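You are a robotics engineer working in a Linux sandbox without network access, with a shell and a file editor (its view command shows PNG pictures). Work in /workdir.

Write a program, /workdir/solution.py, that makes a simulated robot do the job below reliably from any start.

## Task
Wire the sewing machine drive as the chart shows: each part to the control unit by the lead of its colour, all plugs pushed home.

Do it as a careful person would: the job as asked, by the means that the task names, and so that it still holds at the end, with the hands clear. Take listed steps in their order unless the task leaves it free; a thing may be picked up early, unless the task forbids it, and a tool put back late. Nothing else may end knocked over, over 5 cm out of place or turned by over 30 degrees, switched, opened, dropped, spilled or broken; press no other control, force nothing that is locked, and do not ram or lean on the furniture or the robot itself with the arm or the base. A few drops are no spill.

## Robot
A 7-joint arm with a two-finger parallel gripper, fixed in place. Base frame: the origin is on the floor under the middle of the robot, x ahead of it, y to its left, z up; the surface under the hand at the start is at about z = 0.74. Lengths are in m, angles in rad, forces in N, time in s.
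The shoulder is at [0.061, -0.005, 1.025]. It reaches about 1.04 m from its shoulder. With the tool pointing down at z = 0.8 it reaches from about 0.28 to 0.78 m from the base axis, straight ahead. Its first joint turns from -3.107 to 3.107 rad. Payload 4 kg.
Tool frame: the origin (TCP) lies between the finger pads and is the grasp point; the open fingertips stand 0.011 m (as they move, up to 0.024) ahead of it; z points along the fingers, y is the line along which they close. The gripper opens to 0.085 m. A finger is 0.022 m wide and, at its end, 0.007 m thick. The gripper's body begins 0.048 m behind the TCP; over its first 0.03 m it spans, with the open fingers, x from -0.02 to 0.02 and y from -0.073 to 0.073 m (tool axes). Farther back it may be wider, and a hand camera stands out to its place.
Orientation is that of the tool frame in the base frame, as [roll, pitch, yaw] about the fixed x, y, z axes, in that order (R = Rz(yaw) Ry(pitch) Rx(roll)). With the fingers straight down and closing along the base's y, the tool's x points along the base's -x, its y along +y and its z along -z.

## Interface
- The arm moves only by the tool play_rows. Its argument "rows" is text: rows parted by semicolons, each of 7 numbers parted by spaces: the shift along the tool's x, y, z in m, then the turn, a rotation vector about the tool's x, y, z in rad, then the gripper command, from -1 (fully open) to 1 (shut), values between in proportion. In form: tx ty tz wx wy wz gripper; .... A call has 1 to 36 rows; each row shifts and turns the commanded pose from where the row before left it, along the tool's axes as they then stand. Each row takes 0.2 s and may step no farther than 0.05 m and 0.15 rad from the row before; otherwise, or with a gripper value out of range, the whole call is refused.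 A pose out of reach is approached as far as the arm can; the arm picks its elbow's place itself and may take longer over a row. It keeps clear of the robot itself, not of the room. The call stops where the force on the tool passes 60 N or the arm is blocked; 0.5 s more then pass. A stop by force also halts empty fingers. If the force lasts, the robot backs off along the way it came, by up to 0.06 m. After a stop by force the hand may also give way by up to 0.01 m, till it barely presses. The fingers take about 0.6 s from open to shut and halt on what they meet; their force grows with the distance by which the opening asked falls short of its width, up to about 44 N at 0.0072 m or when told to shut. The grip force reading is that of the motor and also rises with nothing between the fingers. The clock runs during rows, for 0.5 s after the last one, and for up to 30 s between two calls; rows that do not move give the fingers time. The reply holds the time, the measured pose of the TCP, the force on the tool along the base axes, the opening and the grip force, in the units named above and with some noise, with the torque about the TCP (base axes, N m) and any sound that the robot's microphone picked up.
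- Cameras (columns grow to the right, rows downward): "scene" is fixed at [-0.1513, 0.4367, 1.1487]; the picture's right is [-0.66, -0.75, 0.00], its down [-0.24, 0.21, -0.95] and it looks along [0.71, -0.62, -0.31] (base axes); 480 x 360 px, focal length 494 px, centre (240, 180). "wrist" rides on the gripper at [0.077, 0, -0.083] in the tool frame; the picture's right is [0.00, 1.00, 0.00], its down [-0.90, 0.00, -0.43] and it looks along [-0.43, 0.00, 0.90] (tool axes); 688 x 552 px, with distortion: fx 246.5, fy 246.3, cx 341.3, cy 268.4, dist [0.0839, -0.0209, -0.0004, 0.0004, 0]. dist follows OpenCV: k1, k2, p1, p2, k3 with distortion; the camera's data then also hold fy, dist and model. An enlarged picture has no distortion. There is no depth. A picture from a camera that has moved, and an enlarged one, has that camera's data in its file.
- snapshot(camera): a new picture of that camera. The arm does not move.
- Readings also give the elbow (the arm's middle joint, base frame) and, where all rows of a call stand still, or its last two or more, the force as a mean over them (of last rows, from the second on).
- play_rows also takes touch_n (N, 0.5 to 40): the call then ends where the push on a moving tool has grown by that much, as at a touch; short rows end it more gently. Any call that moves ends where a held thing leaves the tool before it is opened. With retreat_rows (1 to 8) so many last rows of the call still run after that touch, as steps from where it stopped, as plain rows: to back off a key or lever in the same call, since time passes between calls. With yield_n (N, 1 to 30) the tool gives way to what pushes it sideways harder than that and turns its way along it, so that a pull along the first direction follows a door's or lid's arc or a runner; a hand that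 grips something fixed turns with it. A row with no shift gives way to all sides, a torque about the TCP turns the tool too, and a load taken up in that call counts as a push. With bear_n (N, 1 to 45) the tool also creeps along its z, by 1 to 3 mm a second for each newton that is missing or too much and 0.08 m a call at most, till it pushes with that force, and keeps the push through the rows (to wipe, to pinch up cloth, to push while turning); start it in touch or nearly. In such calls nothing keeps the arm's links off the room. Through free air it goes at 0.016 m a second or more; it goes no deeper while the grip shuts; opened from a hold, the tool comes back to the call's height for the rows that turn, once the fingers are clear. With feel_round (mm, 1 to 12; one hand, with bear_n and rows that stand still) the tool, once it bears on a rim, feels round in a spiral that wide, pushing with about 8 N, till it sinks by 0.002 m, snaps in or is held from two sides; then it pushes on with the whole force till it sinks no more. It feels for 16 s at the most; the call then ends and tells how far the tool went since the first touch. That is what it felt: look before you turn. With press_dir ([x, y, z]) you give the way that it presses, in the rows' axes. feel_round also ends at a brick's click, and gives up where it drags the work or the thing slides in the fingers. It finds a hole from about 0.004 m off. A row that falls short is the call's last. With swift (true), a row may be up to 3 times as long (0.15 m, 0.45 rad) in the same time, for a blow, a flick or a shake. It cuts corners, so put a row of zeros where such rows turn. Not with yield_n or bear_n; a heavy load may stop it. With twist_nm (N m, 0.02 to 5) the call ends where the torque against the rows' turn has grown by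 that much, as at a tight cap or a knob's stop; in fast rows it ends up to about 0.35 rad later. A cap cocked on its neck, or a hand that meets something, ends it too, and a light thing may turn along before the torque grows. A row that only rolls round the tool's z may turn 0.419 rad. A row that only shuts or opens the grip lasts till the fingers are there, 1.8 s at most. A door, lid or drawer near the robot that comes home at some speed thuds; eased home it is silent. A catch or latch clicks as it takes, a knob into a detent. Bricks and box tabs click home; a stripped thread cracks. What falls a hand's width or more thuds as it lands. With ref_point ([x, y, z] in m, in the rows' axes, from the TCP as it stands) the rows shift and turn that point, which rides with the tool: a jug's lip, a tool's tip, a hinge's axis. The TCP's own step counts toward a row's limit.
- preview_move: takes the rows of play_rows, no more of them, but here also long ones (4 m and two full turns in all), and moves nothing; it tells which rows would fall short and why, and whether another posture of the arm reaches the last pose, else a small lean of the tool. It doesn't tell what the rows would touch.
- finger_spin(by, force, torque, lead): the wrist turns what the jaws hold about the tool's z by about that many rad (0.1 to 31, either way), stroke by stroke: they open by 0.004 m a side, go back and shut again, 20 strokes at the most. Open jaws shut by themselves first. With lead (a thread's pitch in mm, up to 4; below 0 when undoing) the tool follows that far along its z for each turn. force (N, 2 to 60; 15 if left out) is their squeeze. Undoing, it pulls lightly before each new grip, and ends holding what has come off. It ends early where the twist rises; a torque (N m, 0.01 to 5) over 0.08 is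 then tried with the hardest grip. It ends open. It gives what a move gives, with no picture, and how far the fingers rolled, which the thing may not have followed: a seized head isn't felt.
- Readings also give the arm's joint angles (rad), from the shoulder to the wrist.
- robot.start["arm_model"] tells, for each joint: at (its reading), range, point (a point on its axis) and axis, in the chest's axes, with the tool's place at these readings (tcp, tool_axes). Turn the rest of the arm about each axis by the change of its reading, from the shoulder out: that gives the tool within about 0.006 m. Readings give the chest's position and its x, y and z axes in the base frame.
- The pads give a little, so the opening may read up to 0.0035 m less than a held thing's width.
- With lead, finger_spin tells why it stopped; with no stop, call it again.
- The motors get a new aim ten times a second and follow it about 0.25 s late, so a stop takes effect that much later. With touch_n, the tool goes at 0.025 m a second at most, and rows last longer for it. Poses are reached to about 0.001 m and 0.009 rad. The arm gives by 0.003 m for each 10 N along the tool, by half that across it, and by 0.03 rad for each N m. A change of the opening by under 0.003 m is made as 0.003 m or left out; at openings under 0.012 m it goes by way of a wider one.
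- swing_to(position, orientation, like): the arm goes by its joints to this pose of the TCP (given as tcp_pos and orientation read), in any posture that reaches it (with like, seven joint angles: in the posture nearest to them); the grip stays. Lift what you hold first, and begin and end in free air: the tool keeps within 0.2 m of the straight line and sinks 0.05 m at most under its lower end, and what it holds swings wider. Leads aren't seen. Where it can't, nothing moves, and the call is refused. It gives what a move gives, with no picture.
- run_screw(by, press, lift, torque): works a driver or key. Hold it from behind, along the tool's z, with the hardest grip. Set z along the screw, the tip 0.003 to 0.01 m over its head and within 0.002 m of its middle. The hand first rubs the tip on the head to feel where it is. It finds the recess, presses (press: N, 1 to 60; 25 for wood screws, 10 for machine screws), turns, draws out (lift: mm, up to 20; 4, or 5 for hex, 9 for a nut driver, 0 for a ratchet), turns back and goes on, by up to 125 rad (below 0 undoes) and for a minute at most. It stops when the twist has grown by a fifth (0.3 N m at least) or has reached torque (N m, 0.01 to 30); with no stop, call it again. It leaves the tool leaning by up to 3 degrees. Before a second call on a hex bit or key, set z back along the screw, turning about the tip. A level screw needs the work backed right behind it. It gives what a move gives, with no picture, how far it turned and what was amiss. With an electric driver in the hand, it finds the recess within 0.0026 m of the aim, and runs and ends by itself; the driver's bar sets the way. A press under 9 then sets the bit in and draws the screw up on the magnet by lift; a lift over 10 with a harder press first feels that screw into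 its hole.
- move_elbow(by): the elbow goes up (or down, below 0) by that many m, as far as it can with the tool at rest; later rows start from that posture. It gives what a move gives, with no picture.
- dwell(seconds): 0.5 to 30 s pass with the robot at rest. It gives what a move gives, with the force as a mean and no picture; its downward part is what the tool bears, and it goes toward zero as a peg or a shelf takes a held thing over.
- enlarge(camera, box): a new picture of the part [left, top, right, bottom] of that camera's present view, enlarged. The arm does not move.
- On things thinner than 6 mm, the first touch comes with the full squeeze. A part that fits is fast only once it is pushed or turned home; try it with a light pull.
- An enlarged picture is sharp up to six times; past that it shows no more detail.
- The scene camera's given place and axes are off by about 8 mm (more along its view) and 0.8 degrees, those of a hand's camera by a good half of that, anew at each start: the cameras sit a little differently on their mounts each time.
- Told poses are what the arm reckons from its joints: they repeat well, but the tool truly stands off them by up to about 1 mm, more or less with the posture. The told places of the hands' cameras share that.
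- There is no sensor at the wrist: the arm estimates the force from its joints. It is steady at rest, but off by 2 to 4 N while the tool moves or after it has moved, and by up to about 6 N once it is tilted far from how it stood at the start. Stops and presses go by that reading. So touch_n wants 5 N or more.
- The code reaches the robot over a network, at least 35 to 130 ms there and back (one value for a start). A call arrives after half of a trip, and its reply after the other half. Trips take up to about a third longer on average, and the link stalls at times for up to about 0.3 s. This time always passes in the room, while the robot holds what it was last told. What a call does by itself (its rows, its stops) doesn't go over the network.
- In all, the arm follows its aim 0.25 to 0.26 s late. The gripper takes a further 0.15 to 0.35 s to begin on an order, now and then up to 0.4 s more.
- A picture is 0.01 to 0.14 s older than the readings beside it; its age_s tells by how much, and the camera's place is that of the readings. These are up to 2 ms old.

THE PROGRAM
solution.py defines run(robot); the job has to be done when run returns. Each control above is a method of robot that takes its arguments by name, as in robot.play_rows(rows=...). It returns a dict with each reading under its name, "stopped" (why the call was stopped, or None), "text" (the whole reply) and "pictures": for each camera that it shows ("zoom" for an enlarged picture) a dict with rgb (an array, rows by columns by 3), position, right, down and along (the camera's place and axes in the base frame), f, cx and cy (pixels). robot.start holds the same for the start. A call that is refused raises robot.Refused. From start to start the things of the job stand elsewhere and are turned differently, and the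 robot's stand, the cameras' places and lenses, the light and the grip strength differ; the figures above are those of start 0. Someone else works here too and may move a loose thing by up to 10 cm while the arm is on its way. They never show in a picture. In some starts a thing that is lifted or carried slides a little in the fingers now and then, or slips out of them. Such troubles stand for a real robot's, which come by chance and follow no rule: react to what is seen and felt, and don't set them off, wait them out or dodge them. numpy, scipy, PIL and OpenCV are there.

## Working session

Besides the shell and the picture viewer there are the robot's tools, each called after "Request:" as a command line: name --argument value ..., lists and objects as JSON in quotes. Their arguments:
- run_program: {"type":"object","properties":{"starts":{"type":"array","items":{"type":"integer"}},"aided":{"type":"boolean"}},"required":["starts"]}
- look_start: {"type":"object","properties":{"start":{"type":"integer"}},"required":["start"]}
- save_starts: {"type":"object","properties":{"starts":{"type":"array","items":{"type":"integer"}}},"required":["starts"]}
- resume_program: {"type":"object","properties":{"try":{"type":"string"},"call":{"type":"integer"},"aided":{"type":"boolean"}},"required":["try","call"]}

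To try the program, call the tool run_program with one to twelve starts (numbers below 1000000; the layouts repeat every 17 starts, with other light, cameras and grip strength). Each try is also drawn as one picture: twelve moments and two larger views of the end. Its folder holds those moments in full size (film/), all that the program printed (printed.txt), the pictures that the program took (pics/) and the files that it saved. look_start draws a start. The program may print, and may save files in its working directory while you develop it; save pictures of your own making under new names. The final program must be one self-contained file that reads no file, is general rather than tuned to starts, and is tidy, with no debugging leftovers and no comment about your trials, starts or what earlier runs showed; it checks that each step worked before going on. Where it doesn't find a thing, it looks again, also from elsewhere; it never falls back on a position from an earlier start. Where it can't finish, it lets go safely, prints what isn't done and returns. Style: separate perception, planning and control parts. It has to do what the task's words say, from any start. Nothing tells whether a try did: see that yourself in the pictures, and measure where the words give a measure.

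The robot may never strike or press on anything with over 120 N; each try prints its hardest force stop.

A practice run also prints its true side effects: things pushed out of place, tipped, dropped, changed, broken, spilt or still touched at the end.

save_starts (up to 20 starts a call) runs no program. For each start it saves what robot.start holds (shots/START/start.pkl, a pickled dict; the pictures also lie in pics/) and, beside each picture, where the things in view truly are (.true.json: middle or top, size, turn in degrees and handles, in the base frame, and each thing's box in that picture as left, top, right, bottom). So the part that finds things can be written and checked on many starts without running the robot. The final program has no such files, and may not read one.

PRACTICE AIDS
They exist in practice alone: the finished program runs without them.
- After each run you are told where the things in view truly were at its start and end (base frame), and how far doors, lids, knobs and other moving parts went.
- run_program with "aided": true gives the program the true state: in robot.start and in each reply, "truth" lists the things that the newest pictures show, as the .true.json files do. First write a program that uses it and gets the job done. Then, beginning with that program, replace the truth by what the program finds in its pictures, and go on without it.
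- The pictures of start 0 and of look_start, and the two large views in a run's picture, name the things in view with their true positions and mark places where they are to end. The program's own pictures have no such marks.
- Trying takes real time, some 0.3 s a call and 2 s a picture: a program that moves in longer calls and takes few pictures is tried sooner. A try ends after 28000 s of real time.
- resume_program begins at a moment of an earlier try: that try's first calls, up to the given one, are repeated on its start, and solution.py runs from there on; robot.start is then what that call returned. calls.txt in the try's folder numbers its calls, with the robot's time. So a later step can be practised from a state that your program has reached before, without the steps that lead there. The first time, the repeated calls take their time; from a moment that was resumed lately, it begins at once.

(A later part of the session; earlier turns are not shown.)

Request:
run_program --starts '[0,13]'

```text
start 0: the program crashed; ended at 481 s after 318 calls; force stops 2, the hardest at 110 N; side effects: none; picture: runs/017_start0/film.png
truly, at the start (base frame, m): green lead middle [0.446, -0.425, 0.743]; green plug middle [0.39, -0.296, 0.746], turned 14.0 degrees; green plug middle [0.434, -0.284, 0.746], turned 14.0 degrees; blue lead middle [0.332, -0.365, 0.743]; blue plug middle [0.303, -0.225, 0.746], turned 2.0 degrees; blue plug middle [0.349, -0.224, 0.746], turned 2.0 degrees; yellow lead middle [0.409, -0.016, 0.743]; yellow plug middle [0.369, -0.149, 0.746], turned 166.0 degrees; yellow plug middle [0.413, -0.16, 0.746], turned 166.0 degrees; white lead middle [0.465, 0.156, 0.743]; white plug middle [0.462, 0.017, 0.746], turned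 -172.0 degrees; white plug middle [0.507, 0.023, 0.746], turned -172.0 degrees; red lead middle [0.542, -0.388, 0.743]; red plug middle [0.493, -0.273, 0.746], turned 35.0 degrees; red plug middle [0.531, -0.246, 0.746], turned 35.0 degrees; wiring chart middle [0.823, -0.114, 0.873], turned -85.0 degrees
truly, at the end (base frame, m): green lead middle [0.459, -0.081, 0.745]; green plug middle [0.56, 0.13, 0.746], turned -21.0 degrees; green plug middle [0.465, -0.308, 0.746], turned -161.0 degrees; blue lead middle [0.426, -0.028, 0.759]; blue plug middle [0.558, 0.055, 0.782], turned -90.0 degrees; blue plug middle [0.561, -0.088, 0.782], turned -90.0 degrees; yellow lead middle [0.421, -0.055, 0.743]; yellow plug middle [0.439, -0.187, 0.746], turned -169.0 degrees; yellow plug middle [0.457, -0.195, 0.746], turned -178.0 degrees; white lead middle [0.455, -0.287, 0.75]; white plug middle [0.54, -0.491, 0.747], turned -147.0 degrees; white plug middle [0.457, -0.071, 0.754], turned 24.0 degrees; red lead middle [0.469, -0.134, 0.753]; red plug middle [0.553, -0.214, 0.78], turned -90.0 degrees; red plug middle [0.549, -0.226, 0.747], turned -104.0 degrees
Traceback (most recent call last):
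  File "solution.py", line 1081, in run
    wiring.run()
    ~~~~~~~~~~^^
  File "solution.py", line 1051, in run
    survey = self.survey()
  File "solution.py", line 931, in survey
    self.travel(survey_viewpoint(self.row, side), 0.2)
    ~~~~~~~~~~~^^^^^^^^^^^^^^^^^^^^^^^^^^^^^^^^^^^^^^^
  File "solution.py", line 916, in travel
    raise Setback(reason)
<run_path>.Setback: out of reach

start 13: the program ran to its end; ended at 641 s after 422 calls; force stops 1, the hardest at 64 N; side effects: none; picture: runs/017_start13/film.png
truly, at the start (base frame, m): green lead middle [0.688, 0.05, 0.743]; green plug middle [0.55, 0.083, 0.746], turned 67.0 degrees; green plug middle [0.568, 0.126, 0.746], turned 67.0 degrees; blue lead middle [0.565, 0.05, 0.743]; blue plug middle [0.464, 0.151, 0.746], turned 36.0 degrees; blue plug middle [0.501, 0.177, 0.746], turned 36.0 degrees; yellow lead middle [0.297, 0.288, 0.743]; yellow plug middle [0.41, 0.203, 0.746], turned -117.0 degrees; yellow plug middle [0.431, 0.244, 0.746], turned -117.0 degrees; white lead middle [0.237, 0.472, 0.743]; white plug middle [0.366, 0.419, 0.746], turned -103.0 degrees; white plug middle [0.376, 0.464, 0.746], turned -103.0 degrees; red lead middle [0.591, 0.205, 0.743]; red plug middle [0.47, 0.275, 0.746], turned 50.0 degrees; red plug middle [0.499, 0.31, 0.746], turned 50.0 degrees
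truly, at the end (base frame, m): green lead middle [0.646, 0.083, 0.745]; green plug middle [0.559, 0.196, 0.747], turned 33.0 degrees; green plug middle [0.55, 0.171, 0.747], turned 61.0 degrees; blue lead middle [0.355, 0.311, 0.754]; blue plug middle [0.391, 0.469, 0.782], turned -45.0 degrees; blue plug middle [0.488, 0.355, 0.751], turned -33.0 degrees; yellow lead middle [0.485, 0.206, 0.761]; yellow plug middle [0.645, 0.215, 0.782], turned -47.0 degrees; yellow plug middle [0.523, 0.34, 0.782], turned -46.0 degrees; white lead middle [0.562, 0.159, 0.763]; white plug middle [0.776, 0.079, 0.781], turned -50.0 degrees; white plug middle [0.463, 0.317, 0.749], turned -42.0 degrees; red lead middle [0.558, 0.178, 0.75]; red plug middle [0.581, 0.279, 0.781], turned -45.0 degrees; red plug middle [0.49, 0.302, 0.746], turned 39.0 degrees
3 home {'green': 2, 'blue': 2, 'yellow': 0, 'white': 2, 'red': 5}
```

```bash
cd /workdir; awk '/\[pic/{gsub(/ *\[pic /,"[");printf "%s",$0;next}{print}' runs/017_start0/log.txt | sed 's/  */ /g' | cut -c1-260 | head -130
```

```text
[0][1][2][3][4][5][6][7][8][9][10][11][12][13][14][15][16][17][18][19][20][21]mount [ 0.0062 -0.0027 0.0075 0.002 -0.0006 0.0014] 10 sockets
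[22][23][24]survey t=80 edge -0.304 {'g': [(-183, -167, 104), (-139, -156, 104)], 'b': [(-224, -96, 92), (-270, -97, 92)], 'y': [(-204, -17, -104), (-159, -28, -104)], 'w': [(-111, 146, -81), (-65, 153, -81)], 'r': [(-43, -116, 122), (-80, -143, 125)]}
 map 0
STEP ('red', 'unit')
[25][26] measure red [np.float64(0.94), np.float64(0.94)] [ 0.4925 -0.2724 0.7464] [ -1.5 1. 124.9]
 grasp cost 60 direct False opening 0.023 [0. 0. 0.]
 down [-0.31 -1.13 2.72] [ 0.5153 -0.4881 -0.9203]
 width 0.0129 [-0.56 -1.14 2.75]
[27][28][29]survey t=114 edge -0.304 {'g': [(-139, -156, 104), (-183, -167, 104)], 'b': [(-224, -95, 92), (-269, -97, 92)], 'y': [(-204, -17, -104), (-159, -28, -104)], 'w': [(-111, 146, -81), (-66, 153, -81)], 'r': [(-108, -107, 118), (-43, -115, 129)]}
 map 1
STEP ('red', 'unit')
[30][31] measure red [np.float64(0.94), np.float64(0.95)] [ 0.4649 -0.2365 0.7459] [ 0.5 -0.5 119. ]
 grasp cost 0 direct True opening 0.023 [0.0104 0.0095 1.1753]
 down [-0.98 1.25 4.49] [ 0.5183 0.5204 -0.8673]
 width 0.0129 [-0.13 0.43 5.04]
[32] held 0.61 [ 6.5433 -0.7225 -1.2452] [ 1.6 13.4 0.7]
 push [-8. -0.6198 1.3459] [-7.4805 -0.0862 -0.1459] [-2.0594 0.5722 -1.49 ] 
 push [-4. -0.6198 1.3459] [-3.781 -0.5901 -0.2459] [-1.5001 -0.1384 -1.21 ] 
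 push [ 0. -0.6198 1.3459] [-1.7808 -0.3922 -1.8459] [-5.6699 0.056 -1.33 ] 
 push [ 4. -0.6198 1.3459] [ 0.3194 -0.1944 -3.2459] [-6.7603 -0.2428 -1.24 ] 
 push [ 8. -0.6198 1.3459] [ 0.4194 -0.1945 -3.1459] [-14.4993 0.7054 1.54 ] 
 push [12. -0.6198 1.3459] [ 0.5194 -0.1947 -3.0459] [-22.2888 1.1436 4.12 ] 
 push [16. -0.6198 1.9819] [ 0.6193 -0.2948 -2.8459] [-28.6072 2.6103 6.7 ] 
 push [20. -0.4367 3.3919] [ 1.6195 -0.0958 -2.6459] [-33.6577 2.1757 5.07 ] 
 push [24. -0.384 4.3129] [ 2.2194 -0.1965 -2.6459] [-39.4564 3.3718 5.96 ] 
 push [28. 0.0276 5.5009] [ 2.7194 -0.197 -2.5459] [-43.1364 3.3857 4.83 ] 
 push [32. 0.4433 6.3499] [ 3.8195 -0.0982 -2.7459] [-45.1342 5.5078 6.5 ] 
 unloaded [-2.113 -2.8378 2.58 ]
[33] gap 0 0.63 [-6.2982 0.1814 -0.1193]
 RESULT ('red', 'unit') False 0.006298180453211832
[34][35][36]survey t=165 edge -0.304 {'g': [(-139, -156, 104), (-183, -167, 103)], 'b': [(-224, -95, 92), (-270, -97, 91)], 'y': [(-204, -17, -104), (-159, -28, -104)], 'w': [(-111, 146, -81), (-66, 153, -81)], 'r': [(-35, -103, 66)]}
 map 2
STEP ('red', 'part')
[37][38] measure red [np.float64(0.05), np.float64(0.09)] [ 0.5538 -0.2192 0.7386] [-13.7 -4.9 -1.7]
 SETBACK two views don't agree on the plug
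[39][40][41]survey t=188 edge -0.304 {'g': [(-139, -156, 104), (-183, -167, 104)], 'b': [(-224, -95, 92), (-269, -97, 91)], 'y': [(-204, -17, -104), (-159, -28, -104)], 'w': [(-111, 146, -81), (-66, 153, -81)], 'r': [(-35, -103, 66)]}
 map 3
STEP ('red', 'part')
[42][43] measure red [np.float64(0.03), np.float64(0.08)] [ 0.5536 -0.219 0.7411] [-11.4 -4. -1.7]
 SETBACK two views don't agree on the plug
[44][45][46]survey t=211 edge -0.304 {'g': [(-139, -156, 103), (-184, -167, 104)], 'b': [(-224, -96, 92), (-270, -97, 91)], 'y': [(-204, -17, -104), (-159, -28, -104)], 'w': [(-111, 146, -81), (-66, 153, -81)], 'r': [(-36, -103, 66)]}
 map 4
STEP ('red', 'part')
[47][48] measure red [np.float64(0.04), np.float64(0.1)] [ 0.5533 -0.2185 0.7411] [ 5.7 -14.3 0.7]
 SETBACK two views don't agree on the plug
[49][50][51]survey t=234 edge -0.304 {'g': [(-139, -156, 104), (-183, -167, 104)], 'b': [(-224, -96, 92), (-269, -97, 91)], 'y': [(-204, -17, -104), (-159, -28, -104)], 'w': [(-111, 146, -81), (-66, 153, -81)], 'r': [(-35, -103, 66)]}
 map 5
STEP ('white', 'part')
[52][53] measure white [np.float64(0.86), np.float64(0.86)] [0.4617 0.0156 0.7458] [ 0.1 -0.4 -81.9]
 grasp cost 1 direct True opening 0.023 [0.0078 0.0025 1.2372]
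 down [-1.53 -0.67 1.22] [-1.0546 1.6747 -0.0564]
 width 0.0129 [-1.64 -0.65 1.67]
[54] held 0.47 [ 15.5594 -1.0579 -12.4044] [ -0.3 -25.8 1.8]
 SETBACK stopped in row 6: the force on the tool passed its limit at 110 N (the readings are from after the stop); the commanded pose is now the measured one
[55][56][57]survey t=269 edge -0.304 {'g': [(-139, -156, 103), (-183, -167, 104)], 'b': [(-223, -96, 89), (-269, -98, 91)], 'y': [(-123, -72, -96), (-141, -80, -82)], 'w': [(-75, -44, 52)], 'r': [(-36, -103, 66)]}
 map 6
STEP ('yellow', 'part')
[58][59] measure yellow [np.float64(0.95), np.float64(0.66), np.float64(0.95), np.float64(0.66)] [ 0.4309 -0.2106 0.746 ] [ 0.2 -0.4 -84.3]
 grasp cost 157 direct False opening 0.021 [-21. -0. -0.]
 down [-3.31 3.44 26.07] [3.3787 1.8368 9.0341]
 width 0.0 [-3.82 3.28 26.37]
 SETBACK the fingers closed to 0.0 mm
[60][61][62]survey t=299 edge -0.304 {'g': [(-139, -156, 104), (-184, -167, 103)], 'b': [(-223, -95, 89), (-269, -97, 92)], 'y': [(-124, -72, -96), (-141, -80, -84)], 'w': [(-75, -44, 50)], 'r': [(-36, -103, 66)]}
 map 7
STEP ('green', 'part')
[63][64] measure green [np.float64(0.71), np.float64(0.45), np.float64(0.71), np.float64(0.33)] [ 0.3899 -0.2964 0.7458] [ -0.3 -0.2 104.2]
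 grasp cost 84 direct True opening 0.021 [ 0.0048 -0.0065 1.1968]
 down [-0.88 0.4 6.71] [0.4175 1.5761 0.1534]
 width 0.016 [0.86 0.92 6.4 ]
[65] held 0.0 [0. 0. 0.] [0. 0. 0.]
 SETBACK the plug isn't in the fingers as it should be
[66][67][68]survey t=332 edge -0.304 {'g': [(-110, -170, -71)], 'b': [(-213, -29, 68), (-185, -28, 72)], 'y': [(-116, -60, -85), (-134, -54, -75)], 'w': [(-109, 84, -86)], 'r': [(-36, -88, -16)]}
 map 8
STEP ('blue', 'part')
[69][70] measure blue [np.float64(0.93), np.float64(0.93)] [ 0.36 -0.1589 0.7457] [-0.5 -2.3 68.6]
 grasp cost 8 direct True opening 0.018 [ 0.0704 -0.015 1.7295]
 down [-1.57 -1.11 16.76] [1.6703 0.5717 3.7129]
 width 0.0133 [-1.18 -1.55 15.92]
[71] held 0.67 [ 3.6721 -0.8743 -2.5198] [-0.1 -2. -0.2]
 push [-12. -0.2775 2.8689] [-10.0056 0.4637 0.2311] [ 0.6258 -1.7615 -1.34 ] 
 push [-8. -0.2775 2.8689] [-6.9078 -0.4437 -0.2689] [-2.504 -1.694 -0.06 ] 
 push [-4. -0.2775 2.8689] [-4.4078 -0.4496 -0.3689] [-5.783 -1.2562 2.72 ] 
 push [ 0. -0.2775 3.0849] [-3.4078 -0.452 -0.7689] [-11.6488 0.5378 3.37 ] 
 push [ 4. -0.2775 3.4959] [-3.4078 -0.452 -0.7689] [-18.7178 0.9446 5.61 ] 
 push [ 8. -0.2775 4.5789] [-3.1075 -0.3527 -0.7689] [-24.95 0.0394 6.12 ] 
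 push [12. -0.2775 5.8149] [-2.9075 -0.3532 -0.4689] [-31.0137 -1.5161 5.45 ] 
 push [16. -0.2775 6.8499] [-2.5075 -0.3541 -0.4689] [-35.4552 -2.1455 6.74 ] 
 push [20. -0.3212 8.2719] [-2.0078 -0.4553 -0.5689] [-39.9728 -1.1448 4.96 ] 
 push [24. -0.3212 9.1599] [-1.2076 -0.3572 -0.5689] [-41.6186 0.6191 5.18 ] 
 push [28. -0.3212 10.1139] [-0.2076 -0.3596 -0.7689] [-43.3013 3.7132 2.19 ] 
 push [32. 0.1928 10.1709] [ 7.6919 -0.5784 -0.6689] [-37.5813 -0.4805 0.43 ] 
 push [36. 0.1928 10.1709] [ 7.8917 -0.6789 -0.5689] [-40.6646 2.3169 1.82 ] 
 push [40. 0.2878 10.1709] [ 8.0919 -0.5794 -0.4689] [-43.6089 4.7139 3.27 ] 
 push [44. 1.102 10.5519] [ 8.1922 -0.4796 -0.4689] [-47.083 7.2022 5.21 ] 
 unloaded [-8.8292 -3.859 6.22 ]
[72] gap 0 0.81 [-3.2614 -0.1608 0.0726]
 RESULT ('blue', 'part') False 0.003261416430448014
[73][74][75]survey t=386 edge -0.304 {'g': [(-109, -170, -70)], 'b': [(-166, -14, -63)], 'y': [(-134, -54, -79), (-116, -60, -84)], 'w': [(-109, 83, -84)], 'r': [(-35, -88, -18)]}
 map 9
STEP ('blue', 'unit')
[76][77] measure blue [np.float64(0.95), np.float64(0.95)] [ 0.4066 -0.1457 0.7461] [ -0.6 0. -64. ]
 grasp cost 69 direct True opening 0.018 [-9.0001 -0.0098 0.8895]
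 down [-0.54 -0.44 11.09] [ 1.2419 1.6236 -0.529 ]
 width 0.0129 [-0.7 -0.33 10.37]
[78] held 0.69 [ 4.9108 -0.4464 -3.8268] [ 0.2 -5.4 -0. ]
 push [-12. -0.6275 2.7135] [-10.1686 0.3396 0.0865] [-0.4531 1.6792 -0.89 ] 
 push [-8. -0.6275 2.7135] [-7.6673 -0.3557 -0.4135] [-2.5734 1.8252 -2.45 ] 
 push [-4. -0.6275 2.5785] [-5.0678 -0.0509 -0.8135] [-7.1149 2.6368 -1.71 ] 
 push [ 0. -0.4365 2.5785] [-3.4675 -0.2479 -1.0135] [-11.0527 1.4595 0.61 ] 
 push [ 4. -0.4365 2.5785] [-2.4678 -0.0461 -1.3135] [-15.1525 1.3418 3.13 ] 
 push [ 8. -0.4365 2.9175] [-2.2678 -0.0457 -1.3135] [-22.3744 2.3484 5.52 ] 
 push [12. -0.332 3.9735] [-1.868 0.055 -1.2135] [-28.4938 2.0371 5.77 ] 
 push [16. -0.3209 5.1045] [-1.568 0.0556 -1.2135] [-30.9835 1.8624 3.52 ] 
 push [20. -0.3209 5.5605] [-1.0678 -0.0435 -1.1135] [-32.4571 3.8097 3.37 ] 
 push [24. 0.222 5.9715] [ 9.7329 -0.4234 -3.6135] [-26.2812 0.6212 -2.53 ] SNAP
 push [28. 0.222 5.8125] [ 9.9327 -0.323 -3.5135] [-29.7399 -0.0653 -2.12 ] 
 unloaded [-5.5984 -0.8504 3.67 ]
[79] gap 0 0.73 [-0.679 -0.2447 0.2374]
 RESULT ('blue', 'unit') True 0.0006789626211676072
[80][81][82]survey t=435 edge -0.304 {'g': [(-110, -169, -70)], 'y': [(-134, -54, -79), (-117, -60, -86)], 'w': [(-109, 84, -84)], 'r': [(-36, -88, -17)]}
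 map 10
STEP ('red', 'part')
[83][84] measure red [np.float64(0.16), np.float64(0.15)] [ 0.5529 -0.2147 0.7629] [ 6.1 -7.3 0.3]
 SETBACK two views don't agree on the plug
[85][86][87]survey t=456 edge -0.304 {'g': [(-110, -169, -69)], 'y': [(-134, -54, -79), (-117, -60, -86)], 'w': [(-109, 84, -86)], 'r': [(-35, -88, -16)]}
 map 11
STEP ('white', 'part')
[88][89] measure white [np.float64(0.6), np.float64(0.63)] [ 0.4626 -0.0481 0.7496] [ 1.3 4. -83.8]
 grasp cost 105 direct True opening 0.023 [0. 0. 0.]
 down [-0.31 -1.75 1.71] [ 1.299 1.4356 -3.0389]
```

```bash
cd /workdir && ls && wc -l src/* dev/* && cat src/a_base.py src/b1_view.py
```

```text
__pycache__
build.sh
dev
pics
runs
shots
solution.py
src
start0
    120 src/a_base.py
     85 src/b1_view.py
    142 src/b2_labels.py
    223 src/b3_plugs.py
     43 src/c1_views.py
     99 src/c2_grasp.py
    116 src/d_arm.py
     62 src/e1_sockets.py
    192 src/e2_job.py
     65 dev/cal1.py
     57 dev/geo1.py
     24 dev/hook.py
     12 dev/kin.py
     65 dev/lib0.py
  13487 dev/m1.png
  10053 dev/m2.png
  10617 dev/m3.png
     12 dev/mont.py
     66 dev/plug1.py
     21 dev/replay.py
     21 dev/t1.py
     18 dev/t2.py
     14 dev/t3.py
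     22 dev/t4.py
     19 dev/t5.py
  35655 total
"""Wires the sewing machine drive: each part to the control unit by the lead of its colour.

The hand camera does all the seeing. It is first calibrated on the socket labels. Then, lead by
lead, a plug is found, gripped, measured in the fingers, pushed home and checked.
"""
from dataclasses import dataclass
from functools import cache, cached_property

import cv2
import numpy as np
from scipy.ndimage import gaussian_filter1d
from scipy.optimize import least_squares
from scipy.spatial.transform import Rotation

# --------------------------------------------------------------------------------------------
# The robot and the things of the job (m, rad, N)
# --------------------------------------------------------------------------------------------

UP = np.array([0.0, 0.0, 1.0])
TABLE_Z = 0.74
FULL_OPENING = 0.085
SHOULDER = np.array([0.06, 0.0])
CAMERA_PLACE = np.array([0.077, 0.0, -0.083])
CAMERA_AXES = np.array([[0.0, 1.0, 0.0], [-0.9031, 0.0, -0.4295], [-0.4295, 0.0, 0.9031]]).T

COLOURS = ("green", "blue", "yellow", "white", "red")
SOCKET_HEIGHT = 0.042
LABEL_SIZE = np.array([0.0322, 0.0263])
BODY_LENGTH, BODY_HEIGHT, CORNER_RADIUS = 0.028, 0.013, 0.002
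BODY_WIDTH = {"green": 0.016, "blue": 0.013, "yellow": 0.016, "white": 0.013, "red": 0.013}
TIP_LENGTH = {"green": 0.013, "blue": 0.014, "yellow": 0.013, "white": 0.010, "red": 0.010}
CONE_LENGTH, CONE_RADII = 0.010, (0.0045, 0.003)


# --------------------------------------------------------------------------------------------
# Geometry
# --------------------------------------------------------------------------------------------

def direction(heading):
    return np.array([np.cos(heading), np.sin(heading), 0.0])


def wrap(angle):
    return (angle + np.pi) % (2 * np.pi) - np.pi


def turn(rotation_vector):
    return Rotation.from_rotvec(rotation_vector).as_matrix()


def turn_between(a, b):
    """The rotation vector, in the axes of a, that takes the orientation a to b."""
    return Rotation.from_matrix(a.T @ b).as_rotvec()


def azimuth(point):
    return np.arctan2(point[1] - SHOULDER[1], point[0] - SHOULDER[0])


@dataclass
class Pose:
    """A frame: its origin and its axes (as columns) in a parent frame."""
    p: np.ndarray
    R: np.ndarray

    def __matmul__(self, other):
        return Pose(self.p + self.R @ other.p, self.R @ other.R)

    def inverse(self):
        return Pose(-self.R.T @ self.p, self.R.T)

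    def to_parent(self, points):
        return self.p + np.asarray(points) @ self.R.T

    def to_local(self, points):
        return (np.asarray(points) - self.p) @ self.R

    def shifted(self, shift):
        return Pose(self.p + shift, self.R)

    def nudged(self, change):
        """Shifted and turned along its own axes by a vector of six."""
        return self @ Pose(change[:3], turn(change[3:6]))

    @property
    def heading(self):
        return np.arctan2(self.R[1, 0], self.R[0, 0])


def level_pose(point, heading):
    return Pose(np.array(point, float), turn(UP * heading))


def tool_axes(heading, lean=0.0, roll=0.0):
    """Fingers down and leaning towards the heading, with the camera behind them."""
    return turn(UP * heading) @ turn([roll, 0, 0]) @ turn([0, np.pi - lean, 0])


def ramp(values, low, high):
    return np.clip((values - low) / (high - low), 0, 1)


def heading_and_tilt(pose):
    """Splits a tool pose into the heading that the wrist has wound to and the tilt after it."""
    upright = pose.R @ tool_axes(0).T
    _, _, z, w = Rotation.from_matrix(upright).as_quat()
    middle = azimuth(pose.p) + np.radians(25)
    heading = middle + wrap(2 * np.arctan2(z, w) - middle)
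    return heading, turn_between(turn(UP * heading), upright)


def steps_between(start, end, stride):
    """Poses on the straight way to the end; the wrist takes the way round that it is able to."""
    (h0, t0), (h1, t1) = heading_and_tilt(start), heading_and_tilt(end)
    angle = np.hypot(h1 - h0, np.linalg.norm(t1 - t0))
    count = max(1, int(np.ceil(max(np.linalg.norm(end.p - start.p) / stride, angle / 0.13))))
    return [Pose(start.p + s * (end.p - start.p),
                 turn(UP * (h0 + s * (h1 - h0))) @ turn(t0 + s * (t1 - t0)) @ tool_axes(0))
            for s in np.arange(1, count + 1) / count]


# --------------------------------------------------------------------------------------------
# Perception: pictures and colours
# --------------------------------------------------------------------------------------------

HUES = {"red": (-3, 17, 0.36), "yellow": (54, 17, 0.36), "green": (130, 42, 0.22), "blue": (215, 32, 0.22)}


class View:
    """An undistorted picture and the pose of its camera, corrected by the camera's mount error."""

    def __init__(self, picture, mount):
        self.rgb = np.asarray(picture["rgb"], np.float32)
        self.focal = picture["f"]
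        self.centre = np.array([picture["cx"], picture["cy"]])
        axes = np.array([picture["right"], picture["down"], picture["along"]]).T
        self.told = Pose(np.array(picture["position"]), Rotation.from_matrix(axes).as_matrix())
        self.camera = self.told.nudged(mount)

    def project(self, points):
        local = self.camera.to_local(points)
        return local[..., :2] / np.maximum(local[..., 2:], 1e-3) * self.focal + self.centre

    def on_plane(self, pixels, origin, normal):
        flat = (np.asarray(pixels) - self.centre) / self.focal
        rays = np.concatenate([flat, np.ones_like(flat[..., :1])], -1) @ self.camera.R.T
        return self.camera.p + rays * ((origin - self.camera.p) @ normal / (rays @ normal))[..., None]

    def shows(self, points):
        pixels = self.project(points)
        return np.all((pixels > 2) & (pixels < np.array(self.rgb.shape[1::-1]) - 3), axis=-1)

    def sample(self, points, layer=None):
        return read_pixels(self.rgb if layer is None else layer, self.project(points))

    @cached_property
    def bare(self):
        """Where the picture shows the brown table top."""
        hue, saturation, value = hsv(self.rgb)
        brown = (hue > 14) & (hue < 40) & (saturation > 0.12) & (value > 20)
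        return (brown & (saturation > 0.55 * np.median(np.append(saturation[brown], 0.3)))).astype(np.float32)

    @cached_property
    def leads(self):
        """For each colour, where the picture shows it. White is told from the table close by."""
        scale = self.focal / max(self.camera.p[2] - TABLE_Z, 0.1)

        def smooth(layer):
            small = cv2.GaussianBlur(cv2.resize(layer, None, fx=1 / 8, fy=1 / 8, interpolation=cv2.INTER_AREA),
                                     (0, 0), 0.015 * scale / 8)
            return cv2.resize(small + 0.02 * small.mean(), layer.shape[::-1]) + 1e-6

        saturation, blue = hsv(self.rgb)[1], self.rgb[..., 2]
        table_saturation, table_blue = (smooth(layer * self.bare) / smooth(self.bare) for layer in (saturation, blue))
        brighter = (blue - table_blue) / np.clip(255 - table_blue, 10, table_blue + 10)
        glare = ramp(np.sort(self.rgb, 2)[..., 1], 235, 248)
        square = np.ones((int(0.006 * scale) * 2 + 1,) * 2, np.uint8)
        layers = {colour: colour_match(self.rgb, colour) for colour in HUES}
        for colour, layer in layers.items():
            layers[colour] = np.maximum(layer, glare * cv2.morphologyEx(layer, cv2.MORPH_CLOSE, square))
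        layers["white"] = (ramp(1 - saturation / table_saturation, 0.2, 0.4) * ramp(brighter, 0.3, 0.55)
                           * (1 - np.max(list(layers.values()), 0)))
        return layers


def read_pixels(layer, places):
    rows = places.reshape(-1, places.shape[-2], 2).astype(np.float32)
    parts = [cv2.remap(layer, rows[first:first + 30000], None, cv2.INTER_LINEAR, borderMode=cv2.BORDER_REPLICATE)
             for first in range(0, len(rows), 30000)]
    return np.concatenate(parts).reshape(places.shape[:-1] + layer.shape[2:])


def hsv(rgb):
    return np.moveaxis(cv2.cvtColor(rgb + np.float32(3), cv2.COLOR_RGB2HSV), -1, 0)


def colour_match(rgb, colour):
    """How well each pixel has the colour, from 0 to 1. Any pale shade passes for white."""
    hue, saturation, value = hsv(rgb)
    if colour == "white":
        return ramp(-saturation, -0.36, -0.26)
    middle, reach, least = HUES[colour]
    off = np.abs((hue - middle + 180) % 360 - 180)
    return ramp(reach - off, -3, 3) * ramp(saturation, least - 0.05, least + 0.05) * ramp(value, 20, 35)
```

```bash
cd /workdir && cat src/b2_labels.py src/b3_plugs.py
```

```text
# --------------------------------------------------------------------------------------------
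# Perception: the sockets, by their coloured labels
#
# The pose of a face or a socket has x into the device, y to the left and z up.
# --------------------------------------------------------------------------------------------

def label_blobs(view):
    """Colour and place of every coloured patch that has the size of a label."""
    blobs = []
    for colour in ("green", "blue", "yellow", "red"):
        count, parts = cv2.connectedComponents((colour_match(view.rgb, colour) > 0.5).astype(np.uint8))
        for part in np.flatnonzero(np.bincount(parts.ravel(), minlength=count) > 25)[1:]:
            pixels = np.argwhere(parts == part)[:, ::-1].astype(float)
            centre = view.on_plane(pixels.mean(0), UP * (TABLE_Z + SOCKET_HEIGHT), UP)
            sight = centre - view.camera.p
            facing = level_pose(centre, np.arctan2(sight[1], sight[0]))
            _, width, height = np.ptp(facing.to_local(view.on_plane(pixels, centre, facing.R[:, 0])), axis=0)
            if 0.012 < width < 0.045 and 0.018 < height < 0.08 and np.linalg.norm(sight) < 0.9:
                blobs.append((colour, centre))
    return blobs


def find_control_unit(views):
    """The rough pose of the face on which labels of all colours stand side by side, or None."""
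    blobs = []
    for colour, centre in (blob for view in views for blob in label_blobs(view)):
        if all(np.linalg.norm(centre - other) > 0.02 for _, other in blobs):
            blobs.append((colour, centre))
    colours = np.array([colour for colour, _ in blobs])
    centres = np.array([centre for _, centre in blobs])
    best, most = None, 0
    for a in centres:
        for b in centres:
            face = level_pose((a + b) / 2, np.arctan2(b[1] - a[1], b[0] - a[0]) - np.pi / 2)
            if not 0.11 < np.linalg.norm(b - a) < 0.2 or face.R[:, 0] @ direction(azimuth(face.p)) < 0.5:
                continue
            depth, side, _ = face.to_local(centres).T
            in_row = np.abs(depth) < 0.007
            on_unit = in_row & (np.abs(side) < np.linalg.norm(b - a) / 2 + 0.01)
            support = in_row.sum() + np.linalg.norm(b - a)
            if len(set(colours[on_unit])) == 4 and support > most:
                slope, offset = np.polyfit(side[in_row], depth[in_row], 1)
                best, most = face.nudged(np.array([offset, 0, 0, 0, 0, -slope])), support
    return best


def face_points(face, sides, heights):
    return face.p + sides[None, :, None] * face.R[:, 1] + heights[:, None, None] * UP


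def scan_face(view, face, half_width, half_height=0.016):
    """Colour and pose of each label, a bright field in a dark frame, near this place on a face."""
    cell, band = 0.0004, 4
    sides = np.arange(-half_width - 0.019, half_width + 0.019, cell)
    heights = np.arange(-half_height - 0.016, half_height + 0.016, cell)
    points = face_points(face, sides, heights)
    picture = view.sample(points)
    value = np.log(picture.max(2) + 20)
    half_x, half_y = np.round(LABEL_SIZE / cell / 2).astype(int)
    upright, level = cv2.blur(value, (band - 1, 2 * half_y - 9)), cv2.blur(value, (2 * half_x - 9, band - 1))
    steps = [np.roll(strip, sign * (half - band // 2), axis) - np.roll(strip, sign * (half + band // 2), axis)
             for strip, half, axis in ((upright, half_x, 1), (level, half_y, 0)) for sign in (-1, 1)]
    score = (np.min(steps, 0) + np.mean(steps, 0)) / 2 * (np.min(steps, 0) > 0.08) * view.shows(points)
    score[:, np.abs(sides) > half_width] = 0
    score[np.abs(heights) > half_height] = 0
    labels = []
    while score.max() > 0.25:
        row, column = np.unravel_index(score.argmax(), score.shape)
        score[:, max(0, column - 2 * half_x):column + 2 * half_x] = 0
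        field = picture[row - half_y + band:row + half_y - band, column - half_x + band:column + half_x - band]
        shares = {colour: colour_match(field, colour).mean() for colour in COLOURS}
        colour = max(shares, key=shares.get)
        if shares[colour] > 0.5:
            labels.append((colour, Pose(points[row, column], face.R)))
    return labels


def label_edges(view, label):
    """Pixels on the four edges of a label's field, and each edge's outward way in the label's axes."""
    pixels, outward = [], []
    across = np.arange(-0.0016, 0.00161, 0.0001)
    half = np.array([0, *LABEL_SIZE]) / 2
    for normal in np.array([[0, 1, 0], [0, -1, 0], [0, 0, 1], [0, 0, -1]], float):
        along = np.abs(normal[[0, 2, 1]])
        lines = normal * (half + across[None, :, None]) + along * half * np.linspace(-0.85, 0.85, 10)[:, None, None]
        value = np.mean([view.sample(label.to_parent(lines + along * shift)).max(2)
                         for shift in np.linspace(-0.0008, 0.0008, 7)], 0)
        for line, fall in zip(lines, -gaussian_filter1d(value, 1.5, axis=1, order=1)):
            weight = np.clip(fall - 0.4 * fall.max(), 0, None)
            if fall.max() > 2 and weight[0] == weight[-1] == 0:
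                pixels.append(view.project(label.to_parent(weight @ line / weight.sum())))
                outward.append(normal)
    return np.array(pixels).reshape(-1, 2), np.array(outward).reshape(-1, 3)


def edge_errors(view, label, edges):
    """How far, in mm, the edges that were seen lie outside those of a label with this pose."""
    pixels, outward = edges
    local = label.to_local(view.on_plane(pixels, label.p, label.R[:, 0]))
    return 1000 * ((local * outward).sum(1) - np.abs(outward[:, 1:]) @ LABEL_SIZE / 2)


def calibrate(views, face):
    """The camera's mount error and the control unit's sockets that best explain all the views."""
    sightings = [(view, colour, label, label_edges(view, label))
                 for view in views for colour, label in scan_face(view, face, 0.12, 0.025)]
    seen = [[label.p for _, name, label, _ in sightings if name == colour] for colour in COLOURS]
    if min(map(len, seen)) < 2 or len(sightings) < 20:
        return None

    def sockets(x):
        return {colour: level_pose(x[7 + 3 * i:10 + 3 * i], x[6]) for i, colour in enumerate(COLOURS)}

    def errors(x):
        poses = sockets(x)
        for view in views:
            view.camera = view.told.nudged(x[:6])
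        return np.concatenate([edge_errors(view, poses[colour], edges) for view, colour, _, edges in sightings])

    guess = np.concatenate([np.zeros(6), [face.heading], *(np.median(places, 0) for places in seen)])
    fit = least_squares(errors, guess, loss="soft_l1", f_scale=0.1, x_scale="jac")
    if np.median(np.abs(fit.fun)) > 0.25:
        return None
    return fit.x[:6], sockets(fit.x)


def measure_socket(view, socket, colour):
    """The exact pose of a socket from one close view, or None if its label isn't there."""
    found = [label for name, label in scan_face(view, socket, 0.012) if name == colour]
    if not found:
        return None
    socket = found[0]
    for _ in range(2):
        edges = label_edges(view, socket)
        if len(edges[0]) < 28:
            return None
        fit = least_squares(lambda x: edge_errors(view, level_pose(x[:3], x[3]), edges),
                            [*socket.p, socket.heading], loss="soft_l1", f_scale=0.05, x_scale="jac")
        socket = level_pose(fit.x[:3], fit.x[3])
    return socket


# --------------------------------------------------------------------------------------------
# Perception: the plugs
#
# A plug's pose lies in the middle of its body, with x towards the tip and y along its width.
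# --------------------------------------------------------------------------------------------

def plug_likeness(view, colour, centres, headings):
    """For each centre and heading, how much the picture looks like a plug that lies there."""
    own = view.leads[colour]
    maybe = np.maximum(own, 0.5 * np.max([view.leads[other] for other in COLOURS if other != colour], 0))
    end, side = BODY_LENGTH / 2, BODY_WIDTH[colour] / 2
    axes = Rotation.from_rotvec(headings[:, None] * UP).as_matrix()

    def look(layer, places, height=0.0):
        offsets = np.einsum("hij,pj->hpi", axes, [[x, y, height] for x, y in places])
        return view.sample(centres[:, None, None] + offsets, layer)

    def beyond(places):
        return np.minimum(look(own, places, BODY_HEIGHT / 2), look(own, places, -BODY_HEIGHT / 2)).mean(-1)

    body = look(maybe, [(x, y * (side - 0.0015)) for x in np.linspace(-0.012, 0.012, 5) for y in (-1, 0, 1)])
    tail = look(maybe, [(-end - back, 0) for back in (0.004, 0.009, 0.015)])
    flanks = beyond([(x, y * (side + 0.002)) for x in (-0.01, 0, 0.01) for y in (-1, 1)])
    front = beyond([(end + 0.002, -0.005), (end + 0.002, 0.005), (end + 0.016, 0)])
    shoulders = beyond([(-end - 0.004, y * 0.0065) for y in (-1, 1)])
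    return body.mean(-1) + 0.4 * tail.mean(-1) - 0.5 * flanks - 0.5 * front - 0.3 * shoulders


def spot_plugs(view, colour, grid, most=3):
    """Likeness and rough pose of the plugs on a level grid of points 1 mm apart, best first."""
    thick = cv2.blur(view.sample(grid, view.leads[colour]) * view.shows(grid), (11, 11))[::2, ::2]
    order = np.argsort(-thick, axis=None)[:min(1500, (thick > 0.5).sum())]
    if not len(order):
        return []
    centres = grid[::2, ::2].reshape(-1, 3)[order]
    headings = np.radians(np.arange(0, 360, 7.5))
    likeness = plug_likeness(view, colour, centres, headings)
    plugs = []
    while len(plugs) < most and likeness.max() > 0.85:
        place, way = np.unravel_index(likeness.argmax(), likeness.shape)
        plug = level_pose(centres[place], headings[way])
        plugs.append((likeness.max(), plug))
        along, across, _ = np.abs(plug.to_local(centres)).T
        likeness[(along < 0.024) & (across < 0.0105)] = 0
    return plugs


def level_grid(frame, xs, ys, height=BODY_HEIGHT / 2):
    """Points 1 mm apart in the ranges of a level frame, at this height above the table."""
    x, y = np.meshgrid(np.arange(*xs, 0.001), np.arange(*ys, 0.001), indexing="ij")
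    return frame.to_parent(np.stack([x, y, np.full_like(x, TABLE_Z + height - frame.p[2])], -1))


@cache
def plug_surface(colour):
    """Points on the rounded body and on the cone behind it."""
    quarter = np.linspace(0, np.pi / 2, 4)
    corner = np.array([[np.cos(a) * np.cos(b), np.sin(a) * np.cos(b), np.sin(b)] for a in quarter for b in quarter])
    half = np.array([BODY_LENGTH, BODY_WIDTH[colour], BODY_HEIGHT]) / 2
    body = ((half - CORNER_RADIUS + CORNER_RADIUS * corner) * CORNERS[:, None]).reshape(-1, 3)
    cone = [[-half[0] - back, radius * np.cos(a), radius * np.sin(a)]
            for back, radius in zip((0, CONE_LENGTH), CONE_RADII) for a in np.radians(np.arange(0, 360, 15))]
    return body, np.array(cone)


def outline(view, colour, plug):
    """Points of the plug, in its own frame, on its outline in this view, and the outward normals there."""
    parts = plug_surface(colour)
    pixels = [view.project(plug.to_parent(part)).astype(np.float32) for part in parts]
    hulls = [cv2.convexHull(part, returnPoints=False)[:, 0] for part in pixels]
    points, normals = [], []
    for this, other in ((0, 1), (1, 0)):
        ring = np.append(hulls[this], hulls[this][0])
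        sides = np.diff(pixels[this][ring], axis=0)
        lengths = np.linalg.norm(sides, axis=1) + 1e-6
        marks = np.append(0, np.cumsum(lengths))
        for mark in np.linspace(0, marks[-1], (80, 30)[this], endpoint=False):
            i = np.searchsorted(marks, mark, "right") - 1
            share = (mark - marks[i]) / lengths[i]
            pixel = pixels[this][ring[i]] + share * sides[i]
            if cv2.pointPolygonTest(pixels[other][hulls[other]], pixel.tolist(), True) < -2:
                points.append((1 - share) * parts[this][ring[i]] + share * parts[this][ring[i + 1]])
                normals.append(sides[i, ::-1] * [1, -1] / lengths[i])
    return np.array(points), np.array(normals)


def match_outline(view, colour, plug, reach):
    """Looks across the outline for the place where the plug's colour ends."""
    points, normals = outline(view, colour, plug)
    pixels = view.project(plug.to_parent(points))
    scale = view.focal / view.camera.to_local(plug.p)[2]
    step = max(0.35, 0.00006 * scale)
    offsets = np.arange(-reach * scale / step - 8, reach * scale / step + 9) * step
    lines = pixels[:, None] + offsets[None, :, None] * normals[:, None]
    shifts = [normals[:, None, ::-1] * [1, -1] * 3 * step * k for k in (-1, 0, 1)]
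    rgb, match = (np.mean([read_pixels(layer, lines + shift) for shift in shifts], 0)
                  for layer in (view.rgb, view.leads[colour]))
    change = np.linalg.norm(gaussian_filter1d(rgb, 2, axis=1, order=1), axis=2)
    strength = change[:, 8:-8] * np.clip(match[:, 2:-14] - match[:, 14:-2], 0, 1)
    window = strength.argmax(1)[:, None] + np.arange(3, 14)
    weights = np.take_along_axis(change, window, 1)
    weights = np.clip(weights - 0.5 * weights.max(1, keepdims=True), 1e-9, None)
    edges = pixels + normals * ((weights * offsets[window]).sum(1) / weights.sum(1))[:, None]
    found = (strength.max(1) > 0.8) & view.shows(plug.to_parent(points))
    return points[found], normals[found] / scale, edges[found], len(points)


def fit_plug(views, colour, guess, slack, reaches=(0.003, 0.0015, 0.0008, 0.0004)):
    """The pose whose outline fits the views, and the least share of the outline that a view bears out.

    slack tells how far the pose is likely to be from the guess, along and about the guess's axes.
    """
    change = np.zeros(6)
    for reach in reaches:
        matches = [match_outline(view, colour, guess.nudged(change), reach) for view in views]

        def gaps(x):
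            plug = guess.nudged(x)
            return [((view.project(plug.to_parent(points)) - edges) * normals).sum(1)
                    for view, (points, normals, edges, _) in zip(views, matches)]

        def errors(x):
            misfit = np.concatenate(gaps(x)) / (0.2 * reach)
            return np.append(np.sign(misfit) * np.sqrt(np.log1p(misfit ** 2)), x / slack)

        change = least_squares(errors, change, x_scale=np.array([1, 1, 1, 70, 70, 70]) * 0.001, max_nfev=15).x
    support = min(np.sum(np.abs(gap) < 0.00035) / match[3] for gap, match in zip(gaps(change), matches))
    return guess.nudged(change), support


def plug_near(view, colour, guess, radius=0.035):
    """The rough pose of the plug that this view shows nearest to the guess, or None."""
    grid = level_grid(level_pose(guess.p, guess.heading), (-radius, radius), (-radius, radius), guess.p[2] - TABLE_Z)
    rated = [(np.linalg.norm(plug.p - guess.p) + 0.01 * abs(wrap(plug.heading - guess.heading)) - 0.06 * likeness, i, plug)
             for i, (likeness, plug) in enumerate(spot_plugs(view, colour, grid)) if likeness > 1.0]
    return min(rated)[2] if rated else None


def crossing_point(views, points):
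    """The point nearest to the lines of sight through these points."""
    sights = [(point - view.camera.p) / np.linalg.norm(point - view.camera.p) for view, point in zip(views, points)]
    across = [np.eye(3) - np.outer(sight, sight) for sight in sights]
    return np.linalg.solve(sum(across), sum(matrix @ point for matrix, point in zip(across, points)))


def measure_plug(views, colour, guess):
    """The full pose of a lying plug from two close views, or None if they don't agree on it."""
    rough = [plug_near(view, colour, guess) for view in views]
    starts = [guess.p]
    if None not in rough:
        starts.append(crossing_point(views, [plug.p for plug in rough]))
    rolls = (0, np.pi / 2) if BODY_WIDTH[colour] > BODY_HEIGHT else (0,)
    fits = [fit_plug(views, colour, Pose(start, guess.R @ turn([roll, 0, 0])), [0.01, 0.01, 0.004, 0.15, 0.15, 0.2])
            for start in starts for roll in rolls]
    plug, support = max(fits, key=lambda fit: fit[1])
    log("   measure", colour, [round(fit[1], 2) for fit in fits], plug.p, np.degrees(Rotation.from_matrix(plug.R).as_euler("xyz")).round(1))
    return plug if support > 0.3 else None


def measure_held_plug(view, colour, tool, expected):
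    """The pose of the plug in the tool's frame, or None."""
    slack = [0.01, 0.002, 0.005, 0.03, 0.2, 0.03]
    plug, support = fit_plug([view], colour, tool @ expected, slack, (0.003, 0.0015, 0.0008, 0.0004, 0.0003))
    if support < 0.6:
        starts = [(tool @ expected).nudged(np.array([x, 0, 0, 0, pitch, 0]))
                  for x in (-0.006, 0, 0.006) for pitch in (-0.25, 0, 0.25)]
        plug, support = max([(plug, support)] + [fit_plug([view], colour, start, slack) for start in starts],
                            key=lambda fit: fit[1])
    off = (tool @ expected).inverse() @ plug
    log("   held", round(support, 2), off.p * 1000, np.degrees(Rotation.from_matrix(off.R).as_euler("xyz")).round(1))
    return tool.inverse() @ plug if support > 0.35 else None


def measure_gap(view, colour, socket):
    """How far the plug in this socket stands out from home, or None if there is none."""
    slack = [0.01, 0.0004, 0.0002, 0.02, 0.01, 0.02]
    for out in (0, 0.005, 0.01):
        plug, support = fit_plug([view], colour, seated_pose(socket).shifted(-out * socket.R[:, 0]), slack)
        log("   gap", out, round(support, 2), seated_pose(socket).to_local(plug.p) * 1000)
        if support > 0.35:
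            return -seated_pose(socket).to_local(plug.p)[0]
    return None


class Survey:
    """A map of the table in front of the devices, with the loose plugs on it."""

    DEPTHS, SIDES = (-0.40, 0.0), (-0.65, 0.65)

    def __init__(self, views, row, filled):
        self.row = row
        self.grid = level_grid(row, self.DEPTHS, self.SIDES, 0.003)
        distances = [np.where(view.shows(self.grid), np.linalg.norm(self.grid - view.camera.p, axis=2), np.inf)
                     for view in views]
        nearest, seen = np.argmin(distances, 0), np.isfinite(np.min(distances, 0))

        def stitch(layers):
            return seen & (np.choose(nearest, [v.sample(self.grid, layer) for v, layer in zip(views, layers)]) > 0.5)

        self.bare = stitch([view.bare for view in views])
        self.leads = {colour: stitch([view.leads[colour] for view in views]) for colour in COLOURS}
        self.edge = self.DEPTHS[0] + 0.001 * np.argmax(self.bare.sum(1) > 0.5 * np.maximum(seen.sum(1), 200))
        self.plugs = {colour: self._plugs(views, colour, filled) for colour in COLOURS}

    def _plugs(self, views, colour, filled):
        seated = [seated_pose(socket) for (name, _), socket in filled.items() if name == colour]
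        grid = level_grid(self.row, (self.edge - 0.02, 0.0), self.SIDES)
        found = []
        for view in views if len(seated) < 2 else []:
            taken = [view.on_plane(view.project(plug.p), grid[0, 0], UP) for plug in seated]
            for likeness, rough in spot_plugs(view, colour, grid, 4):
                if likeness < 1.05 or any(np.linalg.norm(rough.p - place) < 0.03 for place in taken):
                    continue
                if view.shows(rough.to_parent(CORNERS * [0.025, 0.01, 0.007])).all():
                    plug, support = fit_plug([view], colour, rough, [0.01, 0.01, 0.0003, 0.03, 0.03, 0.3])
                    found.append((likeness + support, plug))
        plugs = []
        for rating, plug in sorted(found, key=lambda item: -item[0]):
            if rating > 1.45 and all(np.linalg.norm(plug.p - other.p) > 0.012 for other in plugs):
                plugs.append(level_pose(plug.p, plug.heading))
        return plugs[:2 - len(seated)]
```

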